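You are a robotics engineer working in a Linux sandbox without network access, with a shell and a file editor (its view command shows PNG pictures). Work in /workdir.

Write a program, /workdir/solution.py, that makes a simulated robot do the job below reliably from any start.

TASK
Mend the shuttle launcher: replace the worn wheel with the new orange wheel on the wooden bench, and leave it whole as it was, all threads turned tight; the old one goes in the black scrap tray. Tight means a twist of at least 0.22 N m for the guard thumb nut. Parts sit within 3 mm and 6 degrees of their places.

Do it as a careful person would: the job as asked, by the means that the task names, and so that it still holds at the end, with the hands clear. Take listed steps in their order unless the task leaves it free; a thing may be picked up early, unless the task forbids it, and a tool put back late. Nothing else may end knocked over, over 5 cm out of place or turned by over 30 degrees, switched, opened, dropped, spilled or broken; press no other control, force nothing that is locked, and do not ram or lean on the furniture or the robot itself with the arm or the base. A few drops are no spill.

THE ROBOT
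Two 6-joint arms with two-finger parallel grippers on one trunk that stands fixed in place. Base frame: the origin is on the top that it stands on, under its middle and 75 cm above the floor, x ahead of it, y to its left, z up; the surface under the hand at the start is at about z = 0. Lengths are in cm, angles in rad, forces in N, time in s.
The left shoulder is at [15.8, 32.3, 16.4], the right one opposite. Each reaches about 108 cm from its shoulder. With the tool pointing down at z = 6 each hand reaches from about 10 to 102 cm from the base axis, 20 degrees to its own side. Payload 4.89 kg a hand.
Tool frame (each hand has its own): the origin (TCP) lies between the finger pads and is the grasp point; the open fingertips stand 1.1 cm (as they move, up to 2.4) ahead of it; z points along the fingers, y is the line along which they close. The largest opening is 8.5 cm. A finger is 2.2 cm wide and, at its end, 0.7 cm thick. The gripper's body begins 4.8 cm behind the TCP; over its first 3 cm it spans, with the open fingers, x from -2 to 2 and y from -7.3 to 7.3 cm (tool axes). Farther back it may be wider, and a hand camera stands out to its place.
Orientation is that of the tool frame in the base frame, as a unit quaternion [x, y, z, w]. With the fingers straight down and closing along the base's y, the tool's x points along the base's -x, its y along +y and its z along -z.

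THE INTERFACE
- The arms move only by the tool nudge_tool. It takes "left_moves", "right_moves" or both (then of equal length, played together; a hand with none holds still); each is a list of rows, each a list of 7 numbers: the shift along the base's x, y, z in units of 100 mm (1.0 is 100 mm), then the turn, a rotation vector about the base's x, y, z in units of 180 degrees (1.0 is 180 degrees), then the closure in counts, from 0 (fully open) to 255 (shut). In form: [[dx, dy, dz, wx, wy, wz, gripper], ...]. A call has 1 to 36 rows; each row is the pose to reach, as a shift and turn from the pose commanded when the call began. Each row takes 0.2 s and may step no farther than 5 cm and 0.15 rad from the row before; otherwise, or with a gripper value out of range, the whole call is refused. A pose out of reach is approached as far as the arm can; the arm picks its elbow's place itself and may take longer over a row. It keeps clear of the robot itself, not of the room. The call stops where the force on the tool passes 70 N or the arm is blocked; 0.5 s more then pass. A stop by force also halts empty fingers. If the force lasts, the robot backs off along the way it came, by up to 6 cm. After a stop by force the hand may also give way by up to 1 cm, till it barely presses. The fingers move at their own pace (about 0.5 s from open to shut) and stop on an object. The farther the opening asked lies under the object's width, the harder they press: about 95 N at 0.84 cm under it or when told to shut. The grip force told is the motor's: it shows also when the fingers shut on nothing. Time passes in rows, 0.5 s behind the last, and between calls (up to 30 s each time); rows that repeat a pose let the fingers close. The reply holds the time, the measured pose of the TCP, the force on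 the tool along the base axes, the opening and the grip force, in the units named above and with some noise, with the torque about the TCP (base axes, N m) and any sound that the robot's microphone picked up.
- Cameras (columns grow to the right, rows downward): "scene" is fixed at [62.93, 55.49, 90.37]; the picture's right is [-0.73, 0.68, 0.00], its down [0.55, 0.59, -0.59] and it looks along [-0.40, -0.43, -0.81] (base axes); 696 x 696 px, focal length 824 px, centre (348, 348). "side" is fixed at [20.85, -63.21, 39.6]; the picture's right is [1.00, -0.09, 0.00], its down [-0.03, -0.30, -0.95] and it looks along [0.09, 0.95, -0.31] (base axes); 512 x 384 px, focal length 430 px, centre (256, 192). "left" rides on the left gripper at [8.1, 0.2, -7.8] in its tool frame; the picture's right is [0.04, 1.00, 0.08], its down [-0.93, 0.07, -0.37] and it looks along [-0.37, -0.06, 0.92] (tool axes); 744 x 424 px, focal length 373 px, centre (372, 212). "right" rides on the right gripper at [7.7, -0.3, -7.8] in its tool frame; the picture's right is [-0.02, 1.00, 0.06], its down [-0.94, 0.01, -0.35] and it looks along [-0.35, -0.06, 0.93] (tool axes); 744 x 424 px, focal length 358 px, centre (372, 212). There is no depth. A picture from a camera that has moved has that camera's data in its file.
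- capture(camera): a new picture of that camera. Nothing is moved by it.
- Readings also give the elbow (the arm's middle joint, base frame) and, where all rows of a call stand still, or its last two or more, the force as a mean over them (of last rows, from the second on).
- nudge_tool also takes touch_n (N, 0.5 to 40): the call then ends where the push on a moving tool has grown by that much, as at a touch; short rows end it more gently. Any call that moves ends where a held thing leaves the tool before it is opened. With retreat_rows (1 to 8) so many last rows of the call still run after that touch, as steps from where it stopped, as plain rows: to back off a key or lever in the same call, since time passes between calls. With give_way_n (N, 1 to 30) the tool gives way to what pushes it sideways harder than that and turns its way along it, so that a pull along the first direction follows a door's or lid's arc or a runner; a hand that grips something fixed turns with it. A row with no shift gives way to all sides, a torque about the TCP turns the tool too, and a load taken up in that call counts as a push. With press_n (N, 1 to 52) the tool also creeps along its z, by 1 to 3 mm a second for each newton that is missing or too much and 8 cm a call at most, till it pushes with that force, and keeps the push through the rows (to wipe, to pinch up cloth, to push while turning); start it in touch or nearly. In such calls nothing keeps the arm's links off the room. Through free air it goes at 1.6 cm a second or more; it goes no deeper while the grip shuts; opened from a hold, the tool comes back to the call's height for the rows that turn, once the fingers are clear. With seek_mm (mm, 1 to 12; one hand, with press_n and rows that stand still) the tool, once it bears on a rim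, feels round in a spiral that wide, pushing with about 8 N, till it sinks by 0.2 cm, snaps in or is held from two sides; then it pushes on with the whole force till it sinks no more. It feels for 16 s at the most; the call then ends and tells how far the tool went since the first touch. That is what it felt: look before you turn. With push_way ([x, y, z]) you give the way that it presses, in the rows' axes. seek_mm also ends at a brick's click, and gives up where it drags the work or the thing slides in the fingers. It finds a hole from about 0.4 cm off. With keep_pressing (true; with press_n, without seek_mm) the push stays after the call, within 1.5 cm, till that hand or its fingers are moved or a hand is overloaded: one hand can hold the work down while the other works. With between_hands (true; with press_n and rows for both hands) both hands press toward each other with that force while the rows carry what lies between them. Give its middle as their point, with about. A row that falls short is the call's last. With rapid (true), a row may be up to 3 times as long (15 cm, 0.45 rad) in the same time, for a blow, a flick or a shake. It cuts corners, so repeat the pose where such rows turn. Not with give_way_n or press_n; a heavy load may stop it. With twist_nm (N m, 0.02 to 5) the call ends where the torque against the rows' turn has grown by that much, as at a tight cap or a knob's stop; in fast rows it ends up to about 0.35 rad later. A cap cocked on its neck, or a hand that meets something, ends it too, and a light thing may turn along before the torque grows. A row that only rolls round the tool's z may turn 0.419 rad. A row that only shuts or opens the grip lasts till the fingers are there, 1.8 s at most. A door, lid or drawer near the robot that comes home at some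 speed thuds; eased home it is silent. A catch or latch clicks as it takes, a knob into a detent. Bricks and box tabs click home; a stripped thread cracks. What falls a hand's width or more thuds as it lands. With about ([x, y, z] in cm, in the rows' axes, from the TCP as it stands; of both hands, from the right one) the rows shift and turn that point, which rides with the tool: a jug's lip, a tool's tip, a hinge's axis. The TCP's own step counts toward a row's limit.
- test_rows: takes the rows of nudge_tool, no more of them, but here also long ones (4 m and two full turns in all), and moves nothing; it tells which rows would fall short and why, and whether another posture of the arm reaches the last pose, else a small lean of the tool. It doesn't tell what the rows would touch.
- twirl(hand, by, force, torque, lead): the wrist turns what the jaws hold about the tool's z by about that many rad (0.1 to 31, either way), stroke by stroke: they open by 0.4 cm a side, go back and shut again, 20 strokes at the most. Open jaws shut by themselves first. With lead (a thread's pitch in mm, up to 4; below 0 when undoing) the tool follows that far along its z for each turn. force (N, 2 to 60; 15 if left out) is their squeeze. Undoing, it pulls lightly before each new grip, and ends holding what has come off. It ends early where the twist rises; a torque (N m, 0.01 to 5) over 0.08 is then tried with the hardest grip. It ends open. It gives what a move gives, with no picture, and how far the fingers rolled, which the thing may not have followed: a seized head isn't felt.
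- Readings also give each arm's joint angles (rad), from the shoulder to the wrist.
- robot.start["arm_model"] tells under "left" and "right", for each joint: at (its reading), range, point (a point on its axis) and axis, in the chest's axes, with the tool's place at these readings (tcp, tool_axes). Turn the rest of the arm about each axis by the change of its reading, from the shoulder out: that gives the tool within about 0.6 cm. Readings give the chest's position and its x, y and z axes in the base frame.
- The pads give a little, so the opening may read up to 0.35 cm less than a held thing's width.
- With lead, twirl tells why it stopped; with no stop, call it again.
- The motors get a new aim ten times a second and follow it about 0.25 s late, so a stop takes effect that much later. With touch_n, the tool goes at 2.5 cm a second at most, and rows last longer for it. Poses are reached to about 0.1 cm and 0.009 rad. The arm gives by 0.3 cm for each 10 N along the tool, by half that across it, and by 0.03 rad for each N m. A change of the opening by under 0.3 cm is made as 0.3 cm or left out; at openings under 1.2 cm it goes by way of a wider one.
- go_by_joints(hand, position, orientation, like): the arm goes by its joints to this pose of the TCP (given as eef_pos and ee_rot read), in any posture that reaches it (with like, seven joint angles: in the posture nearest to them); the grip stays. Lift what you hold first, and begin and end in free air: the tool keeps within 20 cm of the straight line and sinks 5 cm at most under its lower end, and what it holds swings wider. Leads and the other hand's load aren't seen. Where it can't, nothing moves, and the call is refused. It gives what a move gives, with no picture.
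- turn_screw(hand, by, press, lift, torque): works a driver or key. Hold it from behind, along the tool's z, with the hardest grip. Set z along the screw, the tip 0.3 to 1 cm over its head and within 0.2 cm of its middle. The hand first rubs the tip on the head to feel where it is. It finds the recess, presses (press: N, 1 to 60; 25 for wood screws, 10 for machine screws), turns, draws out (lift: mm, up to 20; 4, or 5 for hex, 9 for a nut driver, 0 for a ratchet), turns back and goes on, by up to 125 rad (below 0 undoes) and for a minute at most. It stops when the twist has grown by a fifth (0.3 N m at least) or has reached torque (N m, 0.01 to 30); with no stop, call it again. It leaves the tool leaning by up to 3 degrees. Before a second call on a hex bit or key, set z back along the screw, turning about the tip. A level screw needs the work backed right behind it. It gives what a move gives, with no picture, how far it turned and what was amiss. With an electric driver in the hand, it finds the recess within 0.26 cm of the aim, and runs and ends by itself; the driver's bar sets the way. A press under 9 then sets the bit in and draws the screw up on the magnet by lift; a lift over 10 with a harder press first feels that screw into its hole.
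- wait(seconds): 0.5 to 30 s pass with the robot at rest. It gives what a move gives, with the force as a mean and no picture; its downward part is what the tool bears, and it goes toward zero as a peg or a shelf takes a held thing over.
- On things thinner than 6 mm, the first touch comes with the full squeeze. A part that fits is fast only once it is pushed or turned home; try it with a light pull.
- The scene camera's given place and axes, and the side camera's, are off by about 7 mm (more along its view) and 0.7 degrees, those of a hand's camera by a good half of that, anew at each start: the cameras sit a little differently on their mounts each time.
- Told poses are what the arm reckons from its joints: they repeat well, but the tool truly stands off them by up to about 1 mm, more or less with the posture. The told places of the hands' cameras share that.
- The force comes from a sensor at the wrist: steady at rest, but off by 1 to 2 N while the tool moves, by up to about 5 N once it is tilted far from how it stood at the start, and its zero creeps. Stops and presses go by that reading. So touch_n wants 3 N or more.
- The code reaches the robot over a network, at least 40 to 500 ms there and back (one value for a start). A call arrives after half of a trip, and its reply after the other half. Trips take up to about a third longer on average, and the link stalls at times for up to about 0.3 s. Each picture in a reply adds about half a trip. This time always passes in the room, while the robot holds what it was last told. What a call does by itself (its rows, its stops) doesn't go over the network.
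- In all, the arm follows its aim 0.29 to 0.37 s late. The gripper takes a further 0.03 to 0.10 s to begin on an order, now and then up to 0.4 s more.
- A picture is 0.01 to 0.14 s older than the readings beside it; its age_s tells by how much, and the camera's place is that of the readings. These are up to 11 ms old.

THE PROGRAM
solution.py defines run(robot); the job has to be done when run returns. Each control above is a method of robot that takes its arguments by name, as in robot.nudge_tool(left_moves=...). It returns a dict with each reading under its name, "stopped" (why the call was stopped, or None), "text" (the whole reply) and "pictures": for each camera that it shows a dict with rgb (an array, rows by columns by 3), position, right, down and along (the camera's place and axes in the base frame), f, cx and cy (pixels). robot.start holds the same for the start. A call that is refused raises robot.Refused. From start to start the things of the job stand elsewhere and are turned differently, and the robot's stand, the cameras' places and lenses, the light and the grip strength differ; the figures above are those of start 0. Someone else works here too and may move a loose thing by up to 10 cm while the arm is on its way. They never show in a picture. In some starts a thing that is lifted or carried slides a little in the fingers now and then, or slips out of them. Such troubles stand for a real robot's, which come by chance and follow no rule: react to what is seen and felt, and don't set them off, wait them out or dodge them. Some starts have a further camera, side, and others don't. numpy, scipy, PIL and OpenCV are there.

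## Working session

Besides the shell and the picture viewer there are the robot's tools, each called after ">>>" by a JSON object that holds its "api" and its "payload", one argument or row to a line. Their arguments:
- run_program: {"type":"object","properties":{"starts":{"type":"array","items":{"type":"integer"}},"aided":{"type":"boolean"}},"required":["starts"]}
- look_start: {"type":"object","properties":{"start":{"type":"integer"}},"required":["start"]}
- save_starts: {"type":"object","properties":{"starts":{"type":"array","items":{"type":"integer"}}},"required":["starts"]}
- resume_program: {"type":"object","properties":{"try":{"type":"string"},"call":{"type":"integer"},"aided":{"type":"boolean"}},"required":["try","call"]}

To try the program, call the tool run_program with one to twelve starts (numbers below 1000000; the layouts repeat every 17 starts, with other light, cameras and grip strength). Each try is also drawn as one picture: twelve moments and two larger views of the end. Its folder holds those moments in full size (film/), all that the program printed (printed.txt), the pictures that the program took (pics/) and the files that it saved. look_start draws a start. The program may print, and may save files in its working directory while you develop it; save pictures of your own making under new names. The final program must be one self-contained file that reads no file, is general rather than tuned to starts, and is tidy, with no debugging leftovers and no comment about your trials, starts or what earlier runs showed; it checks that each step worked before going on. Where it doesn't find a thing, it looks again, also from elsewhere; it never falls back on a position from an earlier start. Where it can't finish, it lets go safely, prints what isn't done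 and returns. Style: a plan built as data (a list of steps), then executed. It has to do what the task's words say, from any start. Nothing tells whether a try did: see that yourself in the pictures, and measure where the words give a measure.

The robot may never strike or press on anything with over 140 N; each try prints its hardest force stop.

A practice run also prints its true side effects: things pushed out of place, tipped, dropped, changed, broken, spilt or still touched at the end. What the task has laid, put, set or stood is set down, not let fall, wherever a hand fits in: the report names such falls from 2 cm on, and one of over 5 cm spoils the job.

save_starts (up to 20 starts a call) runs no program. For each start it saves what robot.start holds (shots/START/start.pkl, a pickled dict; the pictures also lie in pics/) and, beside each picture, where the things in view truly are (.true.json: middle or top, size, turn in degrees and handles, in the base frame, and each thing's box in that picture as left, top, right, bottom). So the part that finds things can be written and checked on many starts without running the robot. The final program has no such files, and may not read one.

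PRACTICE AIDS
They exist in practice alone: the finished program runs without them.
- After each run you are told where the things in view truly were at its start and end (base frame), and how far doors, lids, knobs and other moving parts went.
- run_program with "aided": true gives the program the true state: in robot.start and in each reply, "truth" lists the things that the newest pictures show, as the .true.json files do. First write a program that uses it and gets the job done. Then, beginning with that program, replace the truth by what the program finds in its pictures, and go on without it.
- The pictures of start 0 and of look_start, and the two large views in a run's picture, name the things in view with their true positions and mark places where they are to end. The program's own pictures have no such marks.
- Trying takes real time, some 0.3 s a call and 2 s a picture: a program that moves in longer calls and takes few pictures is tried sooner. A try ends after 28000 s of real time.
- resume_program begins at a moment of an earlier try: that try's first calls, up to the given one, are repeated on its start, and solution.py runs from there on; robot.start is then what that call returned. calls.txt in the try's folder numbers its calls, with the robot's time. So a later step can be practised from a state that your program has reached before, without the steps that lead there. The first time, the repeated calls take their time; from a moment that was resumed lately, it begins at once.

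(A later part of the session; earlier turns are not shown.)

```bash
cd /workdir && cat src/e_find.py src/f_hand.py
```

```text
# ---------------------------------------------------------------- finding things in pictures

@dataclass(frozen=True)
class Shape:
    """A part as seen from above, and where it is gripped.  Heights count from its foot."""
    colour: str
    half_length: float
    half_width: float
    corner: float
    core: float         # radius of a middle of another colour
    rim_height: float
    height: float
    grip_width: float = 0.0
    grip_height: float = 0.0

    def scaled(self, scale):
        colour, *sizes = astuple(self)
        return Shape(colour, *(scale * size for size in sizes))

    @property
    def is_round(self):
        return self.corner == self.half_length

    def outside(self, offsets, yaw):
        """How far points, given from its middle, lie outside the outline."""
        along = abs(dot(offsets, heading(yaw))) - self.half_length + self.corner
        across = abs(dot(offsets, heading(yaw + np.pi / 2))) - self.half_width + self.corner
        return (np.hypot(np.maximum(along, 0), np.maximum(across, 0))
                + np.minimum(np.maximum(along, across), 0) - self.corner)

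    def outline(self, yaw):
        """Points of the outline, from its middle, and their outward normals."""
        if self.is_round:
            normals = heading(np.linspace(0, 2 * np.pi, 72, endpoint=False))
            return self.corner * normals, normals
        points, normals = [], []
        for k, (out, run) in enumerate([(self.half_length, self.half_width), (self.half_width, self.half_length)] * 2):
            normal = heading(yaw + k * np.pi / 2)
            for t in np.arange(self.corner - run, run - self.corner, 0.4):
                points.append(out * normal + t * np.cross(UP, normal))
                normals.append(normal)
        return np.array(points), np.array(normals)


NUT = Shape("black", 1.5, 1.5, 1.5, 0.6, 1.5, 1.5, 3.0, 0.25)
GUARD = Shape("yellow", 15.0, 2.4, 0.3, 0.0, 0.8, 2.8, 1.6, 1.05)
CAP = Shape("red", 1.2, 1.2, 1.2, 0.0, 1.7, 1.7, 2.4, 0.3)
FLANGE = Shape("steel", 2.0, 2.0, 2.0, 0.8, 0.8, 0.8, 4.0, 0.0)
NEW_WHEEL = Shape("orange", 4.5, 4.5, 4.5, 3.3, 2.0, 3.6, 3.6, 2.2)
WORN_WHEEL = Shape("brown", 4.5, 4.5, 4.5, 3.3, 2.0, 3.6, 3.6, 2.2)
TRAY = Shape("black", 7.4, 6.9, 1.2, 0.0, 2.7, 2.7)


def level_grid(centre, half, cell):
    ticks = np.arange(-round(half / cell), round(half / cell) + 1) * cell
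    return centre + np.stack([*np.meshgrid(ticks, ticks, indexing="ij"), np.zeros((len(ticks),) * 2)], -1)


def colour_share(views, colour, points):
    """For an array of points: the share of views that show the colour there, and how many see them."""
    shown, seen = 0, 0
    for view in views:
        unhidden = view.unhidden()
        shown += view.sample(COLOURS[colour](*view.tints) * unhidden, points)
        seen += view.sample(unhidden, points)
    return shown / np.maximum(seen, 1), seen


def candidates(views, shape, foot, half):
    """Places (foot and yaw) near the given one where the shape's colour fills its outline, best first."""
    cell = float(np.clip(shape.half_length / 12, 0.12, 0.3))
    grid = level_grid(foot + 0.7 * shape.rim_height * UP, half + shape.half_length + 1, cell)
    share, seen = colour_share(views, shape.colour, grid)
    seen = np.minimum(seen, 1)
    offsets = level_grid(np.zeros(3), np.hypot(shape.half_length, shape.half_width) + 1.2, cell)

    def mean_over(region):
        kernel = (region / region.sum()).astype(np.float32)
        filled, visible = (cv2.filter2D(a, -1, kernel, borderType=cv2.BORDER_CONSTANT) for a in (share, seen))
        return filled / np.maximum(visible, 0.6)

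    yaws = [0.0] if shape.is_round else np.arange(0, np.pi, 0.02 * shape.half_width)
    scores = []
    for yaw in yaws:
        outside = shape.outside(offsets, yaw)
        body = (outside < 0) & (np.linalg.norm(offsets, axis=-1) >= shape.core)
        scores.append(mean_over(body) - mean_over((outside > 0) & (outside < 1)))
    score, turn = np.max(scores, 0), np.argmax(scores, 0)
    found = []
    while score.max() > 0.35 and len(found) < 8:
        peak = np.unravel_index(score.argmax(), score.shape)
        found.append((np.array([*grid[peak][:2], foot[2]]), yaws[turn[peak]], score[peak]))
        score[shape.outside(grid - grid[peak], found[-1][1]) < 1] = 0
    return found


def edge_rays(view, shape, foot, yaw, reach):
    """Rays to the strongest edges near the shape's silhouette, and the heights that they belong to."""
    points, normals = shape.outline(yaw)
    points = points + foot
    heights = shape.rim_height * (dot(normals, view.place - points) < 0)
    steps = np.arange(-reach - 0.1, reach + 0.1, 0.02)
    tracks = (points + heights[:, None] * UP)[:, None] + steps[:, None] * normals[:, None]
    shades = view.sample(view.rgb, tracks)
    seen_slope, linear_slope = (np.linalg.norm(ndimage.gaussian_filter1d(a, 2.5, axis=1, order=1), axis=-1)
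                                for a in (shades, shades ** 2.2))
    rough = steps[(seen_slope * (abs(steps) < reach)).argmax(1)]
    best = (linear_slope * (abs(steps - rough[:, None]) < 0.13)).argmax(1)
    seen = view.sample(view.unhidden(), tracks).min(1) > 0.99
    return (tracks[np.arange(len(best)), best] - view.place)[seen], heights[seen]


@dataclass
class Fit:
    foot: np.ndarray
    yaw: float
    scale: float
    share: float        # of the outline that lies on edges
    oversize: float


def fit_outline(views, shape, foot, yaw, known=True):
    """Settle a place on the pictures' edges; unless they are known, its height and scale too."""
    state = first = np.array([*foot, yaw, 1.0, 0.0])
    stiffness = np.array([0.02, 0.02, 50, 0.1, 500, 0.02] if known else [0.02, 0.02, 0.02, 0.1, 0.1, 50])
    for reach in (0.6, 0.4, 0.3):
        edges = [edge_rays(view, shape.scaled(state[4]), state[:3], state[3], reach) for view in views]
        rays, heights = (np.concatenate(column) for column in zip(*edges))
        eyes = np.repeat([view.place for view in views], [len(e[0]) for e in edges], 0)

        def misfit(s):
            points = eyes + rays * ((s[2] + heights - eyes[:, 2]) / rays[:, 2])[:, None]
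            return np.concatenate([shape.scaled(s[4]).outside(points - s[:3], s[3]) - s[5], (s - first) * stiffness])

        for slack in (reach / 2, 0.04):
            state = least_squares(misfit, state, loss="cauchy", f_scale=slack).x
    share = (abs(misfit(state)[:len(rays)]) < 0.08).sum() / max(len(rays), 40)
    return Fit(state[:3], state[3], state[4], share, state[5])


class Launcher:
    """The bolted-down frame.  Its yaw points from the right stud to the left one."""
    STUD, SPINDLE = 13.5, 5.65                                   # from the middle
    WHEEL_SEAT, FLANGE_SEAT, CAP_SEAT, GUARD_SEAT, NUT_SEAT = 3.2, 6.8, 7.6, 9.85, 10.65
    SPINDLE_TOP, STUD_TOP, TOP = 8.5, 11.75, 12.65

    def __init__(self, guard):
        self.scale, self.yaw = guard.scale, guard.yaw
        self.foot = guard.foot - self.scale * self.GUARD_SEAT * UP

    def point(self, along, across, height):
        return self.foot + self.scale * (along * heading(self.yaw) + across * heading(self.yaw - np.pi / 2) + height * UP)

    def capsules(self, with_guard):
        solids = [((-11, 0, 0.5), (11, 0, 0.5), 4.7)]
        solids += [((a, 0, 3), (a, 0, 10.8), 1.2) for a in (-self.STUD, self.STUD)]
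        solids += [((a, 0, 3), (a, 0, 7.8), 1.7) for a in (-self.SPINDLE, self.SPINDLE)]
        if with_guard:
            solids += [((-14, c, 10), (14, c, 10), 1.0) for c in (-1.6, 1.6)] + [((-2.5, 0, 11.8), (2.5, 0, 11.8), 1.0)]
        return np.array([capsule(self.point(*a), self.point(*b), self.scale * radius) for a, b, radius in solids])

    def high_points(self, with_guard):
        """Corners that stand high enough to meet a shoulder."""
        corners = [(a, -1.5, self.NUT_SEAT + NUT.height) for a in (-self.STUD, self.STUD)]
        if with_guard:
            corners += [(a, -GUARD.half_width, self.NUT_SEAT) for a in range(-15, 16)]
            corners += [(a, -GUARD.grip_width / 2, self.TOP) for a in range(-3, 4)]
        return np.array([self.point(*corner) for corner in corners])

    def worn_seat(self, views):
        """The spindle whose tyre is not orange."""
        orange = {}
        for along in (-self.SPINDLE, self.SPINDLE):
            tyre = [[self.point(along + 3.9 * np.sin(a), side * 3.9 * np.cos(a), self.WHEEL_SEAT + 2)
                     for a in np.linspace(-0.6, 0.6, 13)] for side in (-1, 1)]
            orange[along] = colour_share(views, "orange", np.array(tyre))[0].mean()
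        worn, sound = sorted(orange, key=orange.get)
        if orange[sound] < 0.15 + 2 * orange[worn]:
            raise Trouble("cannot tell the worn wheel from the sound one")
        return worn


def find_launcher(views):
    """Find the launcher by its yellow guard."""
    grid = level_grid(np.array([25.0, 25.0, 0.0]), 50, 0.5)
    height = max(np.arange(8, 13, 0.25), key=lambda z: (colour_share(views, "yellow", grid + z * UP)[0] ** 4).sum())
    for foot, yaw, _ in candidates(views, GUARD, np.array([25, 25, height - 0.6]), 35):
        guard = fit_outline(views, GUARD, foot, yaw, known=False)
        along = np.arange(-20, 20, 0.1)[:, None] * heading(guard.yaw)
        margins = [guard.foot + along + side * heading(guard.yaw + np.pi / 2) + GUARD.rim_height * UP for side in (-1.9, 1.9)]
        plate = along[colour_share(views, "yellow", np.array(margins))[0].mean(0) > 0.5]
        if len(plate) < 200:
            continue
        scale = np.linalg.norm(plate[-1] - plate[0]) / (2 * GUARD.half_length)
        guard = fit_outline(views, GUARD.scaled(scale), guard.foot + (plate[0] + plate[-1]) / 2, guard.yaw, known=False)
        guard.scale *= scale
        if guard.share > 0.4 and abs(guard.scale - 1) < 0.15:
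            return Launcher(guard)
    raise Trouble("cannot find the launcher")


class Bench:
    """Where the bench is bare, and the leaflets that lean on it."""
    HALF, CELL, CLUTTER_HEIGHT = 65, 0.5, 5.5

    def __init__(self, views, height):
        self.height = height
        self.grid = level_grid(np.array([25.0, 20.0, height]), self.HALF, self.CELL)
        wood, seen = colour_share(views, "wood", self.grid)
        bare = (wood > 0.3) & (seen > 0.9)
        self.room = ndimage.distance_transform_edt(bare) * self.CELL
        paper = ~bare & (colour_share(views, "paper", self.grid)[0] > 0.3) & (self.grid[..., 0] > 25)
        paper = ndimage.binary_opening(ndimage.binary_closing(paper, np.ones((7, 7))), np.ones((13, 13)))
        front = paper.argmax(0)
        self.leaflets = [NOTHING]
        for k in range(4, len(front) - 4, 5):
            if front[k] and bare[front[k] - 8:front[k], k].any() and abs(front[k + 2] - front[k - 2]) < 4:
                foot = self.grid[front[k], k]
                self.leaflets += [capsule(foot, foot + 19 * heading(lean) + 28 * UP, 1.0) for lean in (-0.35, 0.35)]
        self.leaflets = np.vstack(self.leaflets)

    def room_at(self, points):
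        cells = np.round((points - self.grid[0, 0])[..., :2] / self.CELL).astype(int).clip(0, len(self.grid) - 1)
        return self.room[cells[..., 0], cells[..., 1]]

    def gaps(self, points):
        """Distance from points to the bench and to whatever stands on it."""
        above = points[..., 2] - self.height
        return np.minimum(above, np.hypot(self.room_at(points), np.maximum(above - self.CLUTTER_HEIGHT, 0)))


# ---------------------------------------------------------------- moving a hand

MOST_ROWS = 36
REST_POSE = {"right": np.array([32, -14, 36, 0, 0.0]), "left": np.array([-7.4, 26, 64, -np.pi / 2, 0])}
ALL_YAWS = np.radians(np.arange(-300.0, 301, 5))
CAMERA_PLACE = np.array([7.9, 0, -7.8])     # in the tool's frame, roughly: it serves for aiming only


class Hand:
    """One arm: where it is, what it holds, and how it gets somewhere without meeting anything."""

    def __init__(self, job, name):
        self.job, self.name = job, name
        self.opening = FULL_OPENING
        self.load = None
        self.mount = None
        self.other = None
        self.take_measured()

    def reading(self, key):
        return np.array(self.job.readings[f"{self.name}_{key}"], float)

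    @property
    def force(self):
        steady = f"{self.name}_mean force" in self.job.readings
        return self.reading("mean force" if steady else "contact_force")

    @property
    def measured(self):
        axes, joints = Rotation.from_quat(self.reading("ee_rot")).as_matrix(), self.reading("joint angles")
        near = SIDE[self.name] * (joints[0] - joints[-1])
        pose = np.array([0, 0, 0, near + wrap(np.arctan2(-axes[0, 1], axes[1, 1]) - near), np.arcsin(axes[2, 0])])
        pose[:3] = self.reading("eef_pos") - tool_frames(pose)[0]
        return pose

    def take_measured(self):
        """Take the measured pose for the commanded one, from which rows count."""
        self.aim = self.reading("eef_pos"), Rotation.from_quat(self.reading("ee_rot"))
        self.pose = self.measured

    def play(self, poses, openings=None, bound=False, **options):
        """Run through poses, a row each.  A bound hand is one that something may hold off its aim."""
        poses = np.array(poses, float)
        openings = np.broadcast_to(self.opening if openings is None else openings, len(poses))
        for batch in np.array_split(np.arange(len(poses)), -(-len(poses) // MOST_ROWS)):
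            tcp, axes = tool_frames(poses[batch])
            turns = Rotation.from_matrix(axes)
            rows = np.column_stack([(tcp - self.aim[0]) / 10, (turns * self.aim[1].inv()).as_rotvec() / np.pi,
                                    255 * np.clip(1 - openings[batch] / FULL_OPENING, 0, 1)])
            reply = self.job.hear(self.job.robot.nudge_tool(**{f"{self.name}_moves": rows.tolist()}, **options))
            self.aim, self.pose, self.opening = (tcp[-1], turns[-1]), poses[batch[-1]], openings[batch[-1]]
            short = "out of reach" in reply["text"]
            if reply["stopped"] or short or not bound:
                self.take_measured()
            self.check_load()
            if short or (reply["stopped"] and not options):
                raise Trouble(f"the {self.name} hand fell short ({reply['stopped'] or 'out of reach'})")
            if reply["stopped"]:
                break
        return reply

    def check_load(self):
        if self.load and self.reading("gripper_width") < self.load.shape.grip_width - 0.8:
            part, self.load = self.load, None
            part.foot = np.array([*self.pose[:2], self.job.bench.height])
            raise Trouble(f"the {part.name} slipped out of the fingers")

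    def clearance(self, poses, load=None):
        """The room left round the arm and its load at each pose, with the other arm at rest."""
        poses = np.array(poses, float)
        leeway, _, links = postures(self.name, poses)
        reached = leeway > -0.05
        room = np.full(len(poses), -np.inf)
        links = links[reached]
        body = np.vstack([postures(self.other.name, REST_POSE[self.other.name][None])[2][0], TRUNK])
        least = [8 * leeway[reached],
                 (gaps(links[:, OWN_PAIRS[0]], links[:, OWN_PAIRS[1]]) - LINK_BERTH[OWN_PAIRS[0]]).min(1),
                 (gaps(links[:, 1:, None], body).min(2) - LINK_BERTH[1:]).min(1)]
        bench, launcher = self.job.bench, self.job.launcher
        if bench:
            bulky = links[:, BULKY_LINKS]
            things = np.vstack([launcher.capsules(self.job.guard_on), bench.leaflets])
            least += [gaps(bulky[:, :, None], things).min((1, 2)) - 0.8,
                      4 * (shoulder_gaps(links[:, 1], launcher.high_points(self.job.guard_on)).min(1) - 0.4)]
            least += [(bench.gaps(ends) - bulky[..., 6]).min(1) - 0.5 for ends in (bulky[..., :3], bulky[..., 3:6])]
        if load:
            swept = load.capsules(poses[reached])[:, None]
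            least += [gaps(swept, near).min(1) - 1.0 for near in (np.vstack([body, bench.leaflets]), links[:, :3])]
        room[reached] = np.min(least, 0)
        return room

    def route(self, goal):
        """Corners of a clear way to the goal: straight if it can be, else by the shortest detour found."""
        enough = np.clip(self.clearance([self.pose, goal], self.load).min() - 0.3, -2, 0)

        def clear(a, b):
            return self.clearance(line(a, b, 2.0, 0.1), self.load).min() >= enough

        if clear(self.pose, goal):
            return [goal]
        chance = np.random.default_rng(0)
        floor = min(self.pose[2], goal[2])
        for corners, tries in ((1, 300), (2, 1500)):
            shares = np.sort(chance.random((tries, corners, 1)), 1)
            spread = chance.random((tries, 1, 1)) * [18, 18, 15, 1.5, 0.5]
            vias = self.pose + shares * (goal - self.pose) + spread * chance.normal(size=(tries, corners, 5))
            vias[..., 2] = floor + abs(vias[..., 2] - floor)
            vias[..., 4] = np.clip(vias[..., 4], -0.9, 0.9)
            vias = vias[self.clearance(vias.reshape(-1, 5), self.load).reshape(tries, corners).min(1) > 0.5]
            ways = [np.array([self.pose, *via, goal]) for via in vias]
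            for way in sorted(ways, key=lambda way: effort(np.diff(way, axis=0)).sum()):
                if all(map(clear, way, way[1:])):
                    return list(way[1:])
        raise Trouble(f"the {self.name} hand has no clear way")

    def travel(self, goal, opening=None):
        """Go through free air to the goal."""
        corners = [self.pose] + self.route(np.array(goal, float))
        self.play(np.vstack([line(a, b) for a, b in zip(corners, corners[1:])] + [goal]), opening)

    def settle(self, pose):
        """Go straight to a pose near by, and take out what error remains."""
        self.play(line(self.pose, pose, 2.5))
        for _ in range(3):
            if effort((self.pose - pose) * [1, 1, 0.3, 1.5, 0.1]) > 0.04:
                self.play([pose])

    def feel_down(self, pose, beyond):
        """Sink slowly to a little beyond the pose, or till something is touched.  Gives the height left."""
        self.play(line(changed(pose, z=self.pose[2]), changed(pose, z=pose[2] - beyond), 0.2), touch_n=4)
        return self.pose[2] - pose[2]

    def rise(self):
        """Go straight up to the height at which hands travel."""
        if self.job.bench and self.pose[2] < self.job.travel_height - 0.3:
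            self.play(line(self.pose, changed(self.pose, z=self.job.travel_height), 2.0))

    def grip(self, part):
        self.play([self.pose], 0.0, bound=True)
        if abs(self.reading("gripper_width") - part.shape.grip_width + 0.05) > 0.3:
            raise Trouble(f"the fingers did not close on the {part.name}")

    def release(self):
        self.load = None
        self.play([self.pose], self.reading("gripper_width") + 1.4)

    def capture(self):
        picture = self.job.robot.capture(camera=self.name)["pictures"][self.name]
        return View(picture, self.reading("eef_pos"), Rotation.from_quat(self.reading("ee_rot")).as_matrix(),
                    self.reading("gripper_width"), np.zeros(6) if self.mount is None else self.mount)

    def viewpoints(self, eye, tilts):
        """The clear poses that put the camera at the eye."""
        poses = np.vstack([poses_at(eye, ALL_YAWS[::3], tilt) for tilt in np.radians(tilts)])
        tcp, axes = tool_frames(poses)
        poses[:, :3] += eye - tcp - axes @ CAMERA_PLACE
        poses[:, 2] = np.maximum(poses[:, 2], self.job.travel_height)
        return poses[self.clearance(poses) > 1]

    def look_at(self, target, distance):
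        """Take a picture from as nearly straight above the target as the arm gets; None if it can't."""
        inward = unit((np.array([35, -35 * SIDE[self.name], 0]) - target) * [1, 1, 0])
        for slant in (0, 0.15, 0.3):
            poses = self.viewpoints(target + distance * (UP + slant * inward), (15, 30))
            if len(poses):
                self.travel(poses[effort(poses - self.pose).argmin()], FULL_OPENING)
                return self.capture()
        return None
```

```bash
cd /workdir && cat src/g_job.py
```

```text
# ---------------------------------------------------------------- the job

SURVEY_POSES = [(32, -8, 34, 0, 10), (24, 8, 22, 0, 35), (28, 27, 34, 0, 15), (28, 34, 34, -80, 35), (26, 8, 28, -90, 25),
                (26, 0, 34, 180, 15), (26, 22, 34, 180, 30), (24, 14, 22, 130, 0), (28, 18, 34, 90, 5)]
GRIP_TILTS = np.radians([0, 10, 20, 30, 40, -15, -30])
NUT_TILTS = np.radians([0, 10, 15, 20, 30, 40, 45, -10, -20, -30, -35])
LEAD = 0.125 / (2 * np.pi)      # of the studs' thread, in cm for each rad
THREAD_LENGTH = 0.8
TIGHT_TORQUE = 0.38             # N m; well above what the task asks
ATTEMPTS = 5


@dataclass(eq=False)
class Part:
    name: str
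    shape: Shape
    foot: np.ndarray            # where it was last seen or left
    yaw: float
    seat: np.ndarray = None     # where its foot belongs in the launcher
    pin_top: float = 0.0        # the height of the stud or spindle that it goes over

    @property
    def is_seated(self):
        return self.seat is not None and np.linalg.norm(self.foot - self.seat) < 1

    def capsules(self, poses):
        shape = self.shape
        middle = poses[:, :3] + UP * (shape.rim_height / 2 - shape.grip_height)
        reach = (shape.half_length - shape.half_width) * heading(poses[:, 3])
        return np.column_stack([middle - reach, middle + reach, np.full(len(poses), shape.half_width)])


class Job:
    def __init__(self, robot):
        self.robot, self.readings, self.sounds = robot, robot.start, []
        self.launcher = self.bench = self.travel_height = self.guard_place = None
        self.views, self.parts = [], {}
        self.right, self.left = self.hands = Hand(self, "right"), Hand(self, "left")
        self.right.other, self.left.other = self.left, self.right

    def hear(self, reply):
        self.readings = reply
        self.sounds += [text for text in reply["text"].splitlines() if "heard" in text]
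        return reply

    @property
    def guard_on(self):
        return self.parts["guard"].is_seated

    # ---- looking

    def bring_in(self, hand):
        """Send the other hand to rest, and make sure that this one's camera is calibrated."""
        if effort(hand.other.pose - REST_POSE[hand.other.name]) > 2:
            hand.other.travel(REST_POSE[hand.other.name])
        if hand.mount is None:
            views = []
            for share, along, across, height, tilt in ((0.2, 12, 12, 42, 30), (0.4, 0, 14, 42, 15), (0.5, 14, 4, 32, 35),
                                                       (0.7, 2, 8, 34, 10), (0.9, 8, 16, 44, 25)):
                poses = hand.viewpoints(self.launcher.point(along, across, height), [tilt])
                if len(poses):
                    hand.travel(poses[int(share * len(poses))], FULL_OPENING)
                    views.append(hand.capture())
            hand.mount = calibrate(views, self.views)

    def sightings(self, view, part, near, half):
        """Places in the view that look like the part and are no other known thing, nearest first."""
        def is_other(foot):
            if any(other is not part and not other.is_seated and other.shape.outside(foot - other.foot, other.yaw) < 0
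                   and other.shape.colour in ("black", "steel") and other.shape.is_round for other in self.parts.values()):
                return True
            return part.shape.half_length < 3 and not part.is_seated and any(
                score > 0.5 and np.linalg.norm(old - foot) < 1 for old, _, score in candidates(self.views, part.shape, foot, 1))

        found = [(foot, yaw) for foot, yaw, _ in candidates([view], part.shape, near, half) if not is_other(foot)]
        return sorted(found, key=lambda place: np.linalg.norm(place[0] - part.foot))

    def check_place(self, hand, part, near):
        """Look straight down at a place; if the part is there, note exactly where."""
        shape = part.shape
        view = hand.look_at(near + shape.rim_height * UP, 16 + 1.4 * shape.half_length)
        for foot, yaw in self.sightings(view, part, near, 3)[:2] if view else []:
            if np.linalg.norm(foot - near) > 4:
                continue
            if shape == TRAY:
                part.foot, part.yaw = foot, yaw
                return True
            fit = fit_outline([view], shape, foot, yaw)
            if fit.share > 0.5 and abs(fit.oversize) < 0.1 + 0.015 * shape.half_width:
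                part.foot, part.yaw = fit.foot, fit.yaw
                return True
        return False

    def locate(self, hand, part):
        """Find the part: where it was left, or else anywhere round there."""
        self.bring_in(hand)
        if self.check_place(hand, part, part.foot):
            return
        last = np.array([*part.foot[:2], self.bench.height])
        for seeker in (hand, hand.other):
            self.bring_in(seeker)
            for shift in ((0, 0), (10, -18), (-12, -18), (-12, 0), (-12, 18), (10, 18), (0, -40), (0, 40)):
                near = last + [*shift, 0]
                view = seeker.look_at(near, 42)
                for foot, _ in self.sightings(view, part, near, 24)[:3] if view else []:
                    if self.check_place(seeker, part, foot):
                        return
        raise Trouble(f"cannot find the {part.name}")

    # ---- choosing grips and places

    def room_on_bench(self, points, part):
        room = self.bench.room_at(points)
        for other in [*self.parts.values(), self.guard_place]:
            if other and other.name != part.name and not other.is_seated:
                room = np.minimum(room, other.shape.outside(points - other.foot, other.yaw))
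        return room

    def ease(self, hand, part, poses):
        """The room that the arm has on its way down to each pose."""
        heights = np.linspace(poses[0, 2], max(self.travel_height, poses[0, 2]), 4)
        return np.min([hand.clearance(changed(poses, z=z), part) for z in heights], 0)

    def best_grip(self, hand, part, foot, yaw, tilt):
        """The handiest pose that holds the part at a place, with its merit; (None, -inf) if there is none."""
        yaws = ALL_YAWS[::2] if part.shape.is_round else yaw + np.pi * np.arange(-2, 3)
        poses = poses_at(foot + part.shape.grip_height * UP, yaws, tilt)
        ease = self.ease(hand, part, poses)
        merit = np.where(ease > 0, np.minimum(ease, 2.5) - 0.1 * abs(yaws - hand.pose[3]), -np.inf)
        for side in (-1, 1):
            finger = foot + side * (part.shape.grip_width / 2 + 1) * heading(yaws + np.pi / 2)
            merit += np.clip(self.room_on_bench(finger, part), 0, 1.5) * (part.shape.half_length < 3)
        return (poses[merit.argmax()], merit.max()) if ease.max() > 0 else (None, -np.inf)

    def choose_grip(self, part, *places):
        """The hand and its poses, all of one tilt, that hold the part where it is and at the further places."""
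        choices = []
        for hand, tilt in itertools.product(self.hands, GRIP_TILTS):
            poses, merits = zip(*(self.best_grip(hand, part, *place, tilt) for place in [(part.foot, part.yaw), *places]))
            choices.append((sum(merits) - 2 * abs(tilt) - (tilt < 0) - 6 * (hand is self.left), hand, poses))
        merit, hand, poses = max(choices, key=lambda choice: choice[0])
        if merit == -np.inf:
            raise Trouble(f"no hand reaches the {part.name}")
        return hand, *poses

    def free_place(self, hand, part, tilt):
        """A pose that sets the part on bare bench, near to where it belongs."""
        shape = part.shape
        feet = self.bench.grid[::3, ::3].reshape(-1, 3)
        feet = feet[self.bench.room_at(feet) > shape.half_width]
        yaws = [0.0] if shape.is_round else self.launcher.yaw + np.radians(np.arange(-90, 90, 10))
        spine = np.linspace(-1, 1, 15)[:, None, None] * (shape.half_length - shape.half_width)
        options = []
        for yaw in yaws:
            margin = self.room_on_bench(feet + spine * heading(yaw), part).min(0) - max(shape.half_width + 1.5, 4.5)
            cost = np.linalg.norm(feet - part.seat, axis=1) - 4 * np.minimum(margin, 3)
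            cost += 0 if shape.is_round else 10 * abs(yaw - self.launcher.yaw)
            options += [(c, foot, yaw) for c, foot in zip(cost[margin > 0], feet[margin > 0])]
        options.sort(key=lambda option: option[0])
        for least in (1.5, 0):
            refused = []
            for _, foot, yaw in options:
                if all(np.linalg.norm(foot - other) + 10 * abs(yaw - turn) > 4 for other, turn in refused):
                    pose, _ = self.best_grip(hand, part, foot, yaw, tilt)
                    if pose is not None and self.ease(hand, part, pose[None])[0] > least:
                        return pose
                    refused.append((foot, yaw))
        raise Trouble(f"no free place for the {part.name}")

    def choose_strokes(self, nut):
        """The hand that turns this nut fastest, its pose in mid-stroke, and half a stroke's angle."""
        choices = []
        for hand, tilt in itertools.product(self.hands, NUT_TILTS):
            poses = poses_at(nut.seat + nut.shape.grip_height * UP, ALL_YAWS, tilt)
            clear = np.min([hand.clearance(poses + [0, 0, lift, 0, 0]) for lift in (0, 1.8)], 0) > 0
            for (run,) in ndimage.find_objects(ndimage.label(clear)[0]):
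                middle, angle = poses[run].mean(0), np.ptp(ALL_YAWS[run])
                if angle > 0.4 and self.ease(hand, nut, middle[None])[0] > 0:
                    seconds_a_rad = (2.8 if tilt else 1.0) + 3.5 / angle
                    choices.append((seconds_a_rad + 0.5 * abs(tilt) + 0.5 * (hand is self.left), hand, middle, angle / 2))
        for _, hand, middle, half in sorted(choices, key=lambda choice: choice[0]):
            if nut.is_seated or self.best_grip(hand, nut, nut.foot, 0.0, middle[4])[0] is not None:
                return hand, middle, half
        raise Trouble(f"no hand can turn the {nut.name}")

    # ---- handling

    def reach_round(self, hand, part, pose):
        """Bring the open fingers down round the part."""
        shape = part.shape
        self.bring_in(hand)
        hand.travel(changed(pose, z=self.travel_height), shape.grip_width + 1.6)
        hand.settle(changed(pose, z=part.foot[2] + shape.height + 0.5))
        flush = shape.grip_height == 0 and not part.is_seated
        if hand.feel_down(pose, 0.8 if flush else 0) > 0.4:
            raise Trouble(f"the fingers met something above the {part.name}")
        if self.readings["stopped"]:
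            hand.play([changed(pose, z=hand.pose[2] + 0.3)])

    def pick_up(self, hand, part, pose):
        self.reach_round(hand, part, pose)
        hand.grip(part)
        hand.load = part
        if part.is_seated:
            hand.play(line(hand.pose, hand.pose + [0, 0, part.pin_top - part.foot[2] + 1.5, 0, 0], 0.3))
        hand.rise()

    def set_down(self, hand, pose):
        """Lower the load till it stands, and let go."""
        part = hand.load
        hand.travel(changed(pose, z=self.travel_height))
        hand.play(line(hand.pose, changed(pose, z=pose[2] + Bench.CLUTTER_HEIGHT), 2.5))
        if not hand.play(line(hand.pose, changed(pose, z=pose[2] + 1), 0.5), touch_n=6)["stopped"]:
            hand.feel_down(pose, 1.0)
        if hand.pose[2] > pose[2] + 0.9:
            self.bench.avoid(pose[:3])
            raise Trouble(f"the {part.name} met something on its way down")
        part.foot, part.yaw = pose[:3] - part.shape.grip_height * UP, pose[3]
        hand.release()
        hand.rise()

    def slip_over_pin(self, hand, pose, tolerance):
        """Lower the load over its stud or spindle, feeling for the hole if it bears on the rim."""
        part = hand.load
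        above = changed(pose, z=part.pin_top + part.shape.grip_height + 0.6)
        hand.travel(changed(pose, z=self.travel_height))
        hand.settle(above)
        for _ in range(2):
            if hand.feel_down(changed(hand.pose, z=pose[2]), 0.5) < tolerance:
                return
            hand.play([hand.pose] * 2, press_n=8, seek_mm=5, push_way=[0, 0, -1])
        if hand.feel_down(changed(hand.pose, z=pose[2]), 0.5) > tolerance:
            raise Trouble(f"the {part.name} did not go on")

    def stroke(self, hand, start, angle, squeeze, nut, pull=0.0):
        """Take a new grip on the nut at the start pose and turn it by the angle, following its thread."""
        width, turn = nut.shape.grip_width, 0.14 if start[4] else 0.4
        end = start + [0, 0, LEAD * angle, angle, 0]
        back = [hand.pose, *line(hand.pose, start, turn=turn), start]
        ahead = [start, *line(start, end, turn=turn)] + [end + [0, 0, pull, 0, 0]] * 3
        hand.play(back, width + 1.0)
        hand.play(ahead, width - squeeze, bound=True)
        return end

    def is_threaded(self, hand, pose):
        """Try the gripped nut with a light pull."""
        hand.play([pose + [0, 0, 0.45, 0, 0]] * 3, bound=True)
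        held = hand.measured[2] < pose[2] + 0.25
        if held:
            hand.play([pose], bound=True)
        return held

    def recover(self):
        """After a trouble: set down what the hands hold, and lift them clear."""
        for hand in self.hands:
            if hand.load:
                hand.rise()
                self.set_down(hand, self.free_place(hand, hand.load, hand.pose[4]))
            elif self.bench and hand.pose[2] < self.travel_height - 0.3:
                hand.release()
                hand.rise()

    # ---- the steps

    def make_room(self):
        """Lift both hands, and stand the left arm up out of the right one's way."""
        rows = [[0, 0, 0.4 * k, 0, 0, 0, 0] for k in (1, 2)]
        self.hear(self.robot.nudge_tool(left_moves=rows, right_moves=rows))
        tcp, axes = tool_frames(REST_POSE["left"])
        joints = np.insert(postures("left", REST_POSE["left"][None])[1][0], 2, 0)
        self.hear(self.robot.go_by_joints(hand="left", position=tcp.tolist(), like=joints.tolist(),
                                          orientation=Rotation.from_matrix(axes).as_quat().tolist()))
        for hand in self.hands:
            hand.take_measured()
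        if abs(self.left.reading("joint angles") - joints).max() > 0.1:
            raise Trouble("the left arm did not get to its rest")

    def survey(self):
        """Look over the bench, calibrate the right camera, and find the launcher and the loose things."""
        views = []
        for pose in np.array(SURVEY_POSES, float):
            self.right.travel([*pose[:3], *np.radians(pose[3:])])
            views.append(self.right.capture())
        self.views += views
        self.right.mount = calibrate(self.views)
        frame = find_launcher(self.views)
        spindle = frame.worn_seat(self.views)
        for name, shape, along, height, pin in (
                ("right nut", NUT, -frame.STUD, frame.NUT_SEAT, frame.STUD_TOP),
                ("left nut", NUT, frame.STUD, frame.NUT_SEAT, frame.STUD_TOP),
                ("guard", GUARD, 0, frame.GUARD_SEAT, frame.STUD_TOP),
                ("cap", CAP, spindle, frame.CAP_SEAT, frame.SPINDLE_TOP),
                ("flange", FLANGE, spindle, frame.FLANGE_SEAT, frame.SPINDLE_TOP),
                ("worn wheel", WORN_WHEEL, spindle, frame.WHEEL_SEAT, frame.SPINDLE_TOP),
                ("new wheel", NEW_WHEEL, spindle, frame.WHEEL_SEAT, frame.SPINDLE_TOP)):
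            seat = frame.point(along, 0, height)
            self.parts[name] = Part(name, shape.scaled(frame.scale), seat.copy(), frame.yaw, seat, frame.point(0, 0, pin)[2])
        self.parts["tray"] = Part("tray", TRAY, frame.foot, frame.yaw)
        for name, along in (("new wheel", -26), ("tray", 26)):
            part = self.parts[name]
            part.foot = frame.point(along, 0, 0)
            for part.foot, part.yaw, _ in candidates(self.views, part.shape, part.foot, 25 if part.seat is not None else 3)[:1]:
                pass
        self.launcher, self.bench = frame, Bench(self.views, frame.foot[2])
        self.travel_height = frame.point(0, 0, frame.TOP + 4)[2]
        guard = self.parts["guard"]
        hand, grip = self.choose_grip(guard)
        place = self.free_place(hand, guard, grip[4])
        self.guard_place = Part("guard", guard.shape, place[:3], place[3])

    def unscrew(self, nut):
        hand, _, _ = self.choose_strokes(nut)
        self.locate(hand, nut)
        if not nut.is_seated:
            return
        nut.seat = nut.foot.copy()
        hand, middle, half = self.choose_strokes(nut)
        place = self.free_place(hand, nut, middle[4])
        self.reach_round(hand, nut, middle)
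        hand.grip(nut)
        for turned in np.arange(0, 2 * THREAD_LENGTH / LEAD, 2 * half):
            start = middle + [0, 0, min(LEAD * turned, THREAD_LENGTH), -half, 0]
            end = self.stroke(hand, start, 2 * half, 0.9 if turned == 0 else 0.5, nut)
            if not self.is_threaded(hand, end):
                break
        else:
            raise Trouble(f"the {nut.name} does not come off")
        hand.grip(nut)
        if hand.play(line(hand.pose, changed(hand.pose, z=middle[2] + 1.8), 0.2), touch_n=12)["stopped"]:
            raise Trouble(f"the {nut.name} still holds")
        hand.load = nut
        hand.play(line(hand.pose, changed(hand.pose, yaw=middle[3])))
        hand.rise()
        self.set_down(hand, place)

    def take_off(self, part):
        hand, _ = self.choose_grip(part)
        if part.name != "flange" or not part.is_seated:
            self.locate(hand, part)
        if not part.is_seated:
            return
        if part.name == "cap":
            for name in ("cap", "flange", "worn wheel", "new wheel"):
                other = self.parts[name]
                if other.is_seated:
                    other.foot[:2] = part.foot[:2]
                other.seat[:2] = part.foot[:2]
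        if part.name == "guard":
            part.seat, self.launcher.yaw = part.foot.copy(), part.yaw
        hand, grip = self.choose_grip(part)
        place = self.free_place(hand, part, grip[4])
        self.pick_up(hand, part, grip)
        self.set_down(hand, place)

    def scrap(self, wheel, tray):
        floor = 0.4 * UP
        hand, _, _ = self.choose_grip(wheel, (tray.foot + floor, 0.0))
        if not wheel.is_seated:
            self.locate(hand, wheel)
        self.locate(hand, tray)
        hand, grip, place = self.choose_grip(wheel, (tray.foot + floor, 0.0))
        self.pick_up(hand, wheel, grip)
        self.set_down(hand, place)
        self.locate(hand, wheel)

    def fit(self, part):
        seat = part.seat, self.launcher.yaw
        self.locate(self.choose_grip(part, seat)[0], part)
        hand, grip, place = self.choose_grip(part, seat)
        self.pick_up(hand, part, grip)
        self.slip_over_pin(hand, place, min(0.55 * (part.pin_top - part.seat[2]), 0.6))
        part.foot, part.yaw = part.seat.copy(), self.launcher.yaw
        hand.release()
        hand.rise()

    def press_home(self, cap):
        hand, pose = self.choose_grip(cap)
        top = changed(pose, z=cap.seat[2] + cap.shape.height)
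        self.bring_in(hand)
        hand.travel(changed(top, z=self.travel_height), 0.0)
        hand.settle(changed(top, z=top[2] + 0.8))
        hand.feel_down(top, 0.5)
        self.sounds.clear()
        for force in (25, 40, 52):
            hand.play([hand.pose] * 10, press_n=force, push_way=[0, 0, -1])
            if self.sounds:
                break
        hand.play([hand.pose] * 10, press_n=2, push_way=[0, 0, -1])
        hand.rise()
        if not self.sounds:
            raise Trouble("the cap did not snap home")

    def screw_on(self, nut):
        self.locate(self.choose_strokes(nut)[0], nut)
        hand, middle, half = self.choose_strokes(nut)
        top = middle + [0, 0, THREAD_LENGTH, half, 0]
        if not nut.is_seated:
            self.pick_up(hand, nut, self.best_grip(hand, nut, nut.foot, 0.0, middle[4])[0])
            hand.travel(changed(middle, z=self.travel_height))
            hand.play(line(hand.pose, changed(middle, z=middle[2] + 1.8)))
            for seek in (False, True, True):
                hand.settle(changed(top, z=middle[2] + 1.6))
                hand.feel_down(top, 0.5)
                if seek:
                    hand.play([hand.pose] * 2, press_n=8, seek_mm=5, push_way=[0, 0, -1])
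                hand.play(line(hand.pose, changed(hand.pose, yaw=top[3] - min(2 * half, 3))), press_n=5, push_way=[0, 0, -1])
                if self.is_threaded(hand, hand.pose + [0, 0, 0.0, 0, 0]):
                    break
                hand.play([hand.pose + [0, 0, 0.4, 0, 0]])
            else:
                raise Trouble(f"the {nut.name} does not take the thread")
            nut.foot = nut.seat.copy()
            hand.release()
            turned = min(2 * half, 3)
        else:
            self.reach_round(hand, nut, middle)
            turned = THREAD_LENGTH / LEAD
        torques = [0, 0]
        pose = changed(top, yaw=middle[3] - half)
        while np.median(torques[-3:]) < TIGHT_TORQUE:
            if turned > 2.5 * THREAD_LENGTH / LEAD:
                raise Trouble(f"the {nut.name} does not get tight")
            bearing = max(torques[-2:]) > 0.18
            angle = 0.1 if bearing else min(2 * half, max(THREAD_LENGTH / LEAD - 4 - turned, 0.8))
            squeeze = 0.75 if bearing else 0.5
            if pose[3] - angle < middle[3] - half - 0.01:
                pose = self.stroke(hand, top - [0, 0, min(LEAD * turned, THREAD_LENGTH), 0, 0], -angle, squeeze, nut)
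            else:
                end = pose - [0, 0, 0, angle, 0]
                hand.play([pose, *line(pose, end), end], nut.shape.grip_width - squeeze, bound=True)
                pose = end
            turned += angle
            torques.append(hand.reading("wrist_torque")[2])
        hand.release()
        hand.play(line(hand.pose, changed(hand.pose, z=middle[2] + 1.8)))
        hand.play(line(hand.pose, changed(hand.pose, yaw=middle[3])))
        hand.rise()

    def stand_clear(self):
        for hand in self.hands:
            if effort(hand.pose - REST_POSE[hand.name]) > 2:
                hand.travel(REST_POSE[hand.name], FULL_OPENING)


PLAN = [
    (Job.make_room,),
    (Job.survey,),
    (Job.unscrew, "right nut"),
    (Job.unscrew, "left nut"),
    (Job.take_off, "guard"),
    (Job.take_off, "cap"),
    (Job.take_off, "flange"),
    (Job.scrap, "worn wheel", "tray"),
    (Job.fit, "new wheel"),
    (Job.fit, "flange"),
    (Job.fit, "cap"),
    (Job.press_home, "cap"),
    (Job.fit, "guard"),
    (Job.screw_on, "right nut"),
    (Job.screw_on, "left nut"),
    (Job.stand_clear,),
]


def describe(step):
    return " ".join([step[0].__name__.replace("_", " "), *step[1:2]])


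def carry_out(job, step):
    """Do one step, trying again after a trouble.  Tells whether it got done."""
    action, *names = step
    for attempt in range(ATTEMPTS):
        try:
            if attempt:
                job.recover()
            action(job, *(job.parts[name] for name in names))
            return True
        except (Trouble, job.robot.Refused) as trouble:
            print(f"{describe(step)}: {trouble}")
    return False


def run(robot):
    job = Job(robot)
    for done, step in enumerate(PLAN):
        if not carry_out(job, step):
            carry_out(job, (Job.recover,))
            print("Not done: " + ", ".join(map(describe, PLAN[done:])))
            return
    print("The launcher is mended.")
```

```bash
cd /workdir && cat dev/build.sh dev/wrap.py dev/fake.py dev/vl.py truthlib.py dev/sl.sh dev/mont.py
```

```text
#!/bin/bash
cd /workdir; cat src/*.py > final.py; cat final.py dev/wrap.py > solution.py
if [ -n "$1" ]; then echo "RESUME=('$1',$2,${3:-99})" >> solution.py; else echo "RESUME=None" >> solution.py; fi
python3 -m py_compile solution.py


# ================= development only: log every call =================
import os as _os, sys as _sys, time as _time, pickle as _pickle, traceback as _tb
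np.set_printoptions(precision=2, suppress=True, linewidth=200)
_log = open('log.txt', 'w'); _T0 = _time.time(); _S = {'n': 0, 'job': None, 'truth': []}
def _L(*a): _log.write(' '.join(str(x) for x in a) + '\n'); _log.flush()
def _f(v, d=2): return ','.join(f'{x:.{d}f}' for x in np.ravel(v))
_NAMES = {'right nut': 'guard thumb nut', 'left nut': 'guard thumb nut', 'guard': 'wheel guard', 'cap': 'spindle cap', 'flange': 'wheel flange', 'worn wheel': 'worn wheel', 'new wheel': 'orange wheel', 'tray': 'scrap tray'}
def _true(part, near):
    c = [t for t in _S['truth'] if t['name'] == _NAMES[part.name]]
    if not c: return ''
    t = min(c, key=lambda t: np.linalg.norm(np.array(t['centre']) - near))
    return f"[{part.name} off {_f(np.array(t['centre']) - UP * part.shape.height / 2 - near)} yaw {t['yaw']} tilt {t['tilt']}]"
class _Robot:
    def __init__(s, r): s.r, s.start, s.Refused = r, r.start, r.Refused
    def __getattr__(s, name):
        def call(**kw):
            who = '<'.join(f.name for f in _tb.extract_stack()[::-1][1:5] if f.name not in ('play', 'carry_out', 'run', '_step'))
            try: r = getattr(s.r, name)(**kw)
            except s.Refused as e: _L('REFUSED', who, e); raise
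            _S['n'] += 1
            if r.get('truth') is not None: _S['truth'] = r['truth']
            if name == 'capture': _L(_S['n'], 'capture', kw['camera'], who); return r
            h = kw.get('hand') or ('right' if 'right_moves' in kw else 'left'); job = _S['job']; hand = getattr(job, h)
            old, job.readings = job.readings, r; p = hand.measured; F = hand.force; job.readings = old
            ex = ' | '.join(l for l in r['text'].split('\n') if not l.startswith(('clock', 'left_', 'right_', 'chest', 'left joints', 'right joints')))
            ex = ex.replace("the force on the tool changed by as much as was asked; the commanded pose now lies on the row's line, as far along as the tool got", "TOUCH").replace('; the commanded pose is now the measured one', '').replace(f' ({h} hand)', '')
            o = ' '.join(f'{k}={v}' for k, v in kw.items() if k.endswith(('_n', '_mm', '_nm')))
            _L(_S['n'], f"t={r['clock']:.0f} {h[0].upper()} {who} n={len(kw.get(h + '_moves', []))} {o} p={_f(p[:3])} a={_f(np.degrees(p[3:]), 1)} F={_f(F, 1)} Tz={r[h + '_wrist_torque'][2]} w={r[h + '_gripper_width']}/{r[h + '_finger_force']:.0f}",
               _true(hand.load, p[:3] - UP * hand.load.shape.grip_height) if hand.load else '', ex)
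            return r
        return call
_init = Job.__init__
def _init2(s, r): _S['job'] = s; _init(s, r)
Job.__init__ = _init2
_fo = fit_outline
def fit_outline(*a, **k):
    f = _fo(*a, **k); _L(f'   fit {a[1].colour} {_f(f.foot)} yaw {np.degrees(f.yaw):.2f} share {f.share:.2f} over {f.oversize:.2f}'); return f
_cp = Job.check_place
def _cp2(s, hand, part, near, *a, **k):
    ok = _cp(s, hand, part, near, *a, **k); _L('   SEEN' if ok else '   NOT SEEN', part.name, _f(part.foot), 'shift', _f((part.foot - near)[:2]), _true(part, part.foot)); return ok
Job.check_place = _cp2
_cal = calibrate
def calibrate(*a):
    m = _cal(*a); _L('   mount', _f(m[:3]), _f(np.degrees(m[3:]))); return m
_co = carry_out
def _state(job):
    r, job.robot = job.robot, None
    def plain(o):
        if isinstance(o, (Job, Hand, Part, Shape, Launcher, Bench, View)):
            if id(o) not in memo:
                memo[id(o)] = None; memo[id(o)] = (type(o).__name__, {k: plain(v) for k, v in vars(o).items()})
            return ('@', id(o))
        if isinstance(o, (list, tuple)): return type(o)(plain(v) for v in o)
        if isinstance(o, dict): return {k: plain(v) for k, v in o.items() if k != 'pictures'}
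        if isinstance(o, np.ndarray) and o.dtype == np.float32: return o.astype(np.float16)
        return o
    memo = {}; root = plain(job); job.robot = r
    return root, memo
def _revive(root, memo):
    objs = {k: object.__new__(globals()[c]) for k, (c, _) in memo.items()}
    def back(o):
        if isinstance(o, tuple) and len(o) == 2 and isinstance(o[0], str) and o[0] == '@': return objs[o[1]]
        if isinstance(o, (list, tuple)): return type(o)(back(v) for v in o)
        if isinstance(o, dict): return {k: back(v) for k, v in o.items()}
        if isinstance(o, np.ndarray) and o.dtype == np.float16: return o.astype(np.float32)
        return o
    for k, (_, d) in memo.items(): vars(objs[k]).update(back(d))
    return back(root)
def carry_out(job, step):
    _L(f'=== {describe(step)} after call {_S["n"]} real {_time.time() - _T0:.0f} cpu {_time.process_time():.0f}')
    if job.bench and not _os.environ.get('FAKE'):
        v, job.views = job.views, []
        if not _os.path.exists('views.pkl'):
            j2 = object.__new__(Job); j2.robot = None; j2.views = v; _pickle.dump(_state(j2), open('views.pkl', 'wb'))
        _pickle.dump((PLAN.index(step) if step in PLAN else -1, _state(job)), open(f'state{_S["n"]}.pkl', 'wb')); job.views = v
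    return _co(job, step)
_print = print
def print(*a): _L('!!!', *a); _print(*a)
_run = run
def run(robot):
    if RESUME:
        k, st = _pickle.load(open(f'/workdir/runs/{RESUME[0]}/state{RESUME[1]}.pkl', 'rb')); job = _S['job'] = _revive(*st); _S['n'] = RESUME[1]
        job.views = _revive(*_pickle.load(open(f'/workdir/runs/{RESUME[0]}/views.pkl', 'rb'))).views
        job.robot, job.readings = _Robot(robot), robot.start
        for step in PLAN[k:k + RESUME[2]]:
            if not carry_out(job, step): break
    else: _run(_Robot(robot))
    _L(f'=== end real {_time.time() - _T0:.0f} cpu {_time.process_time():.0f}')
import sys; sys.path[:0]=['/workdir','/workdir/dev']
import numpy as np, kin, truthlib as T
from scipy.spatial.transform import Rotation as Rot
class Fake:
    class Refused(Exception): pass
    def __init__(s,i): s.start=T.start(i); s.r={k:v for k,v in s.start.items() if k!='pictures'}; s.r['stopped']=None; s.n=0
    def set(s,h,p,R):
        s.r[h+'_eef_pos']=list(p); s.r[h+'_ee_rot']=list(R.as_quat()); q=kin.ik(h,np.array(p),R.as_matrix()); s.r[h+'_joint angles']=list(np.insert(q,2,0))
    def nudge_tool(s,left_moves=None,right_moves=None,**kw):
        for h,m in (('left',left_moves),('right',right_moves)):
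            if m is None: continue
            m=np.array(m,float); assert len(m)<=36
            M=np.vstack([np.zeros(7),m]); assert np.linalg.norm(np.diff(M[:,:3],axis=0),axis=1).max()<=0.5
            s.set(h,s.r[h+'_eef_pos']+m[-1,:3]*10,Rot.from_rotvec(m[-1,3:6]*np.pi)*Rot.from_quat(s.r[h+'_ee_rot']))
            s.r['clock']+=0.5+0.2*len(m)
        s.n+=1
        return dict(s.r)
    def go_by_joints(s,hand,position,orientation,like): s.set(hand,position,Rot.from_quat(orientation)); return dict(s.r)
    def capture(s,camera): return {}
if __name__=='__main__':
    import solution,time
    for i in (0,5,6):
        f=Fake(i); t=time.time(); solution.run(f); print(f.n,f.r['clock'],time.time()-t)
import sys,glob,json,os,time; sys.path[:0]=['/workdir','/workdir/dev']; os.chdir('/workdir')
exec(''.join(open(f).read() for f in sorted(glob.glob('src/*.py'))))
np.set_printoptions(precision=2,suppress=True,linewidth=200)
def load(f,opening=8.5,mount=np.zeros(6)):
    p=json.load(open(f[:-4]+'.json')); p=p.get('camera',p) if isinstance(p.get('camera'),dict) else p
    p['rgb']=cv2.imread(f)[...,::-1]
    h=f[:-4].split('_')[-1]
    return p,h
def views(run,hand):
    out=[]
    for f in sorted(glob.glob(f'{run}/pics/*_{hand}.png'))[1:]:
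        p,h=load(f); A=np.column_stack([p[k] for k in ('right','down','along')])
        M=np.array([[0,-.935,-.36],[1,0,-.06],[.06,-.36,.93]]); R=Rotation.from_matrix(A@M.T).as_matrix()
        out.append(View(p,p['position']-R@[7.9,0,-7.8],R,8.5,np.zeros(6)))
    return out
import json,pickle,glob,os
import numpy as np
def start(i): return pickle.load(open(f'/workdir/shots/{i}/start.pkl','rb'))
def things(i):
    seen={}
    for f in glob.glob(f'/workdir/shots/{i}/pics/*.true.json'):
        for t in json.load(open(f))['things']:
            seen[(t['name'],tuple(t.get('centre',t.get('top'))))]=t
    return [seen[k] for k in sorted(seen)]
def get(i,name): return [t for t in things(i) if t['name']==name]
def ids(): return sorted(int(x) for x in os.listdir('/workdir/shots'))
#!/bin/bash
d=${1:-$(ls -d /workdir/runs/* | tail -1)}
python3 - $d <<'P'
import sys,re
s=open(sys.argv[1]+'/log.txt').read()
s=s.replace('\n   truth',' TR').replace("'guard thumb nut', ",'').replace(', ',',')
s=re.sub(' +',' ',s)
print(s)
P
import sys
from PIL import Image, ImageDraw
out=sys.argv[1]; cols=int(sys.argv[2]); sc=float(sys.argv[3]); fs=sys.argv[4:]
ims=[Image.open(f).convert('RGB') for f in fs]
w=int(max(i.width for i in ims)*sc); h=int(max(i.height for i in ims)*sc)
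M=Image.new('RGB',(w*cols,h*((len(ims)+cols-1)//cols)))
for k,(im,f) in enumerate(zip(ims,fs)):
    im=im.resize((int(im.width*sc),int(im.height*sc)),Image.LANCZOS)
    ImageDraw.Draw(im).text((3,3),'/'.join(p for p in f.split('/') if p not in('runs','pics','shots')),fill=(0,255,0))
    M.paste(im,((k%cols)*w,(k//cols)*h))
M.save(out,quality=88)
```

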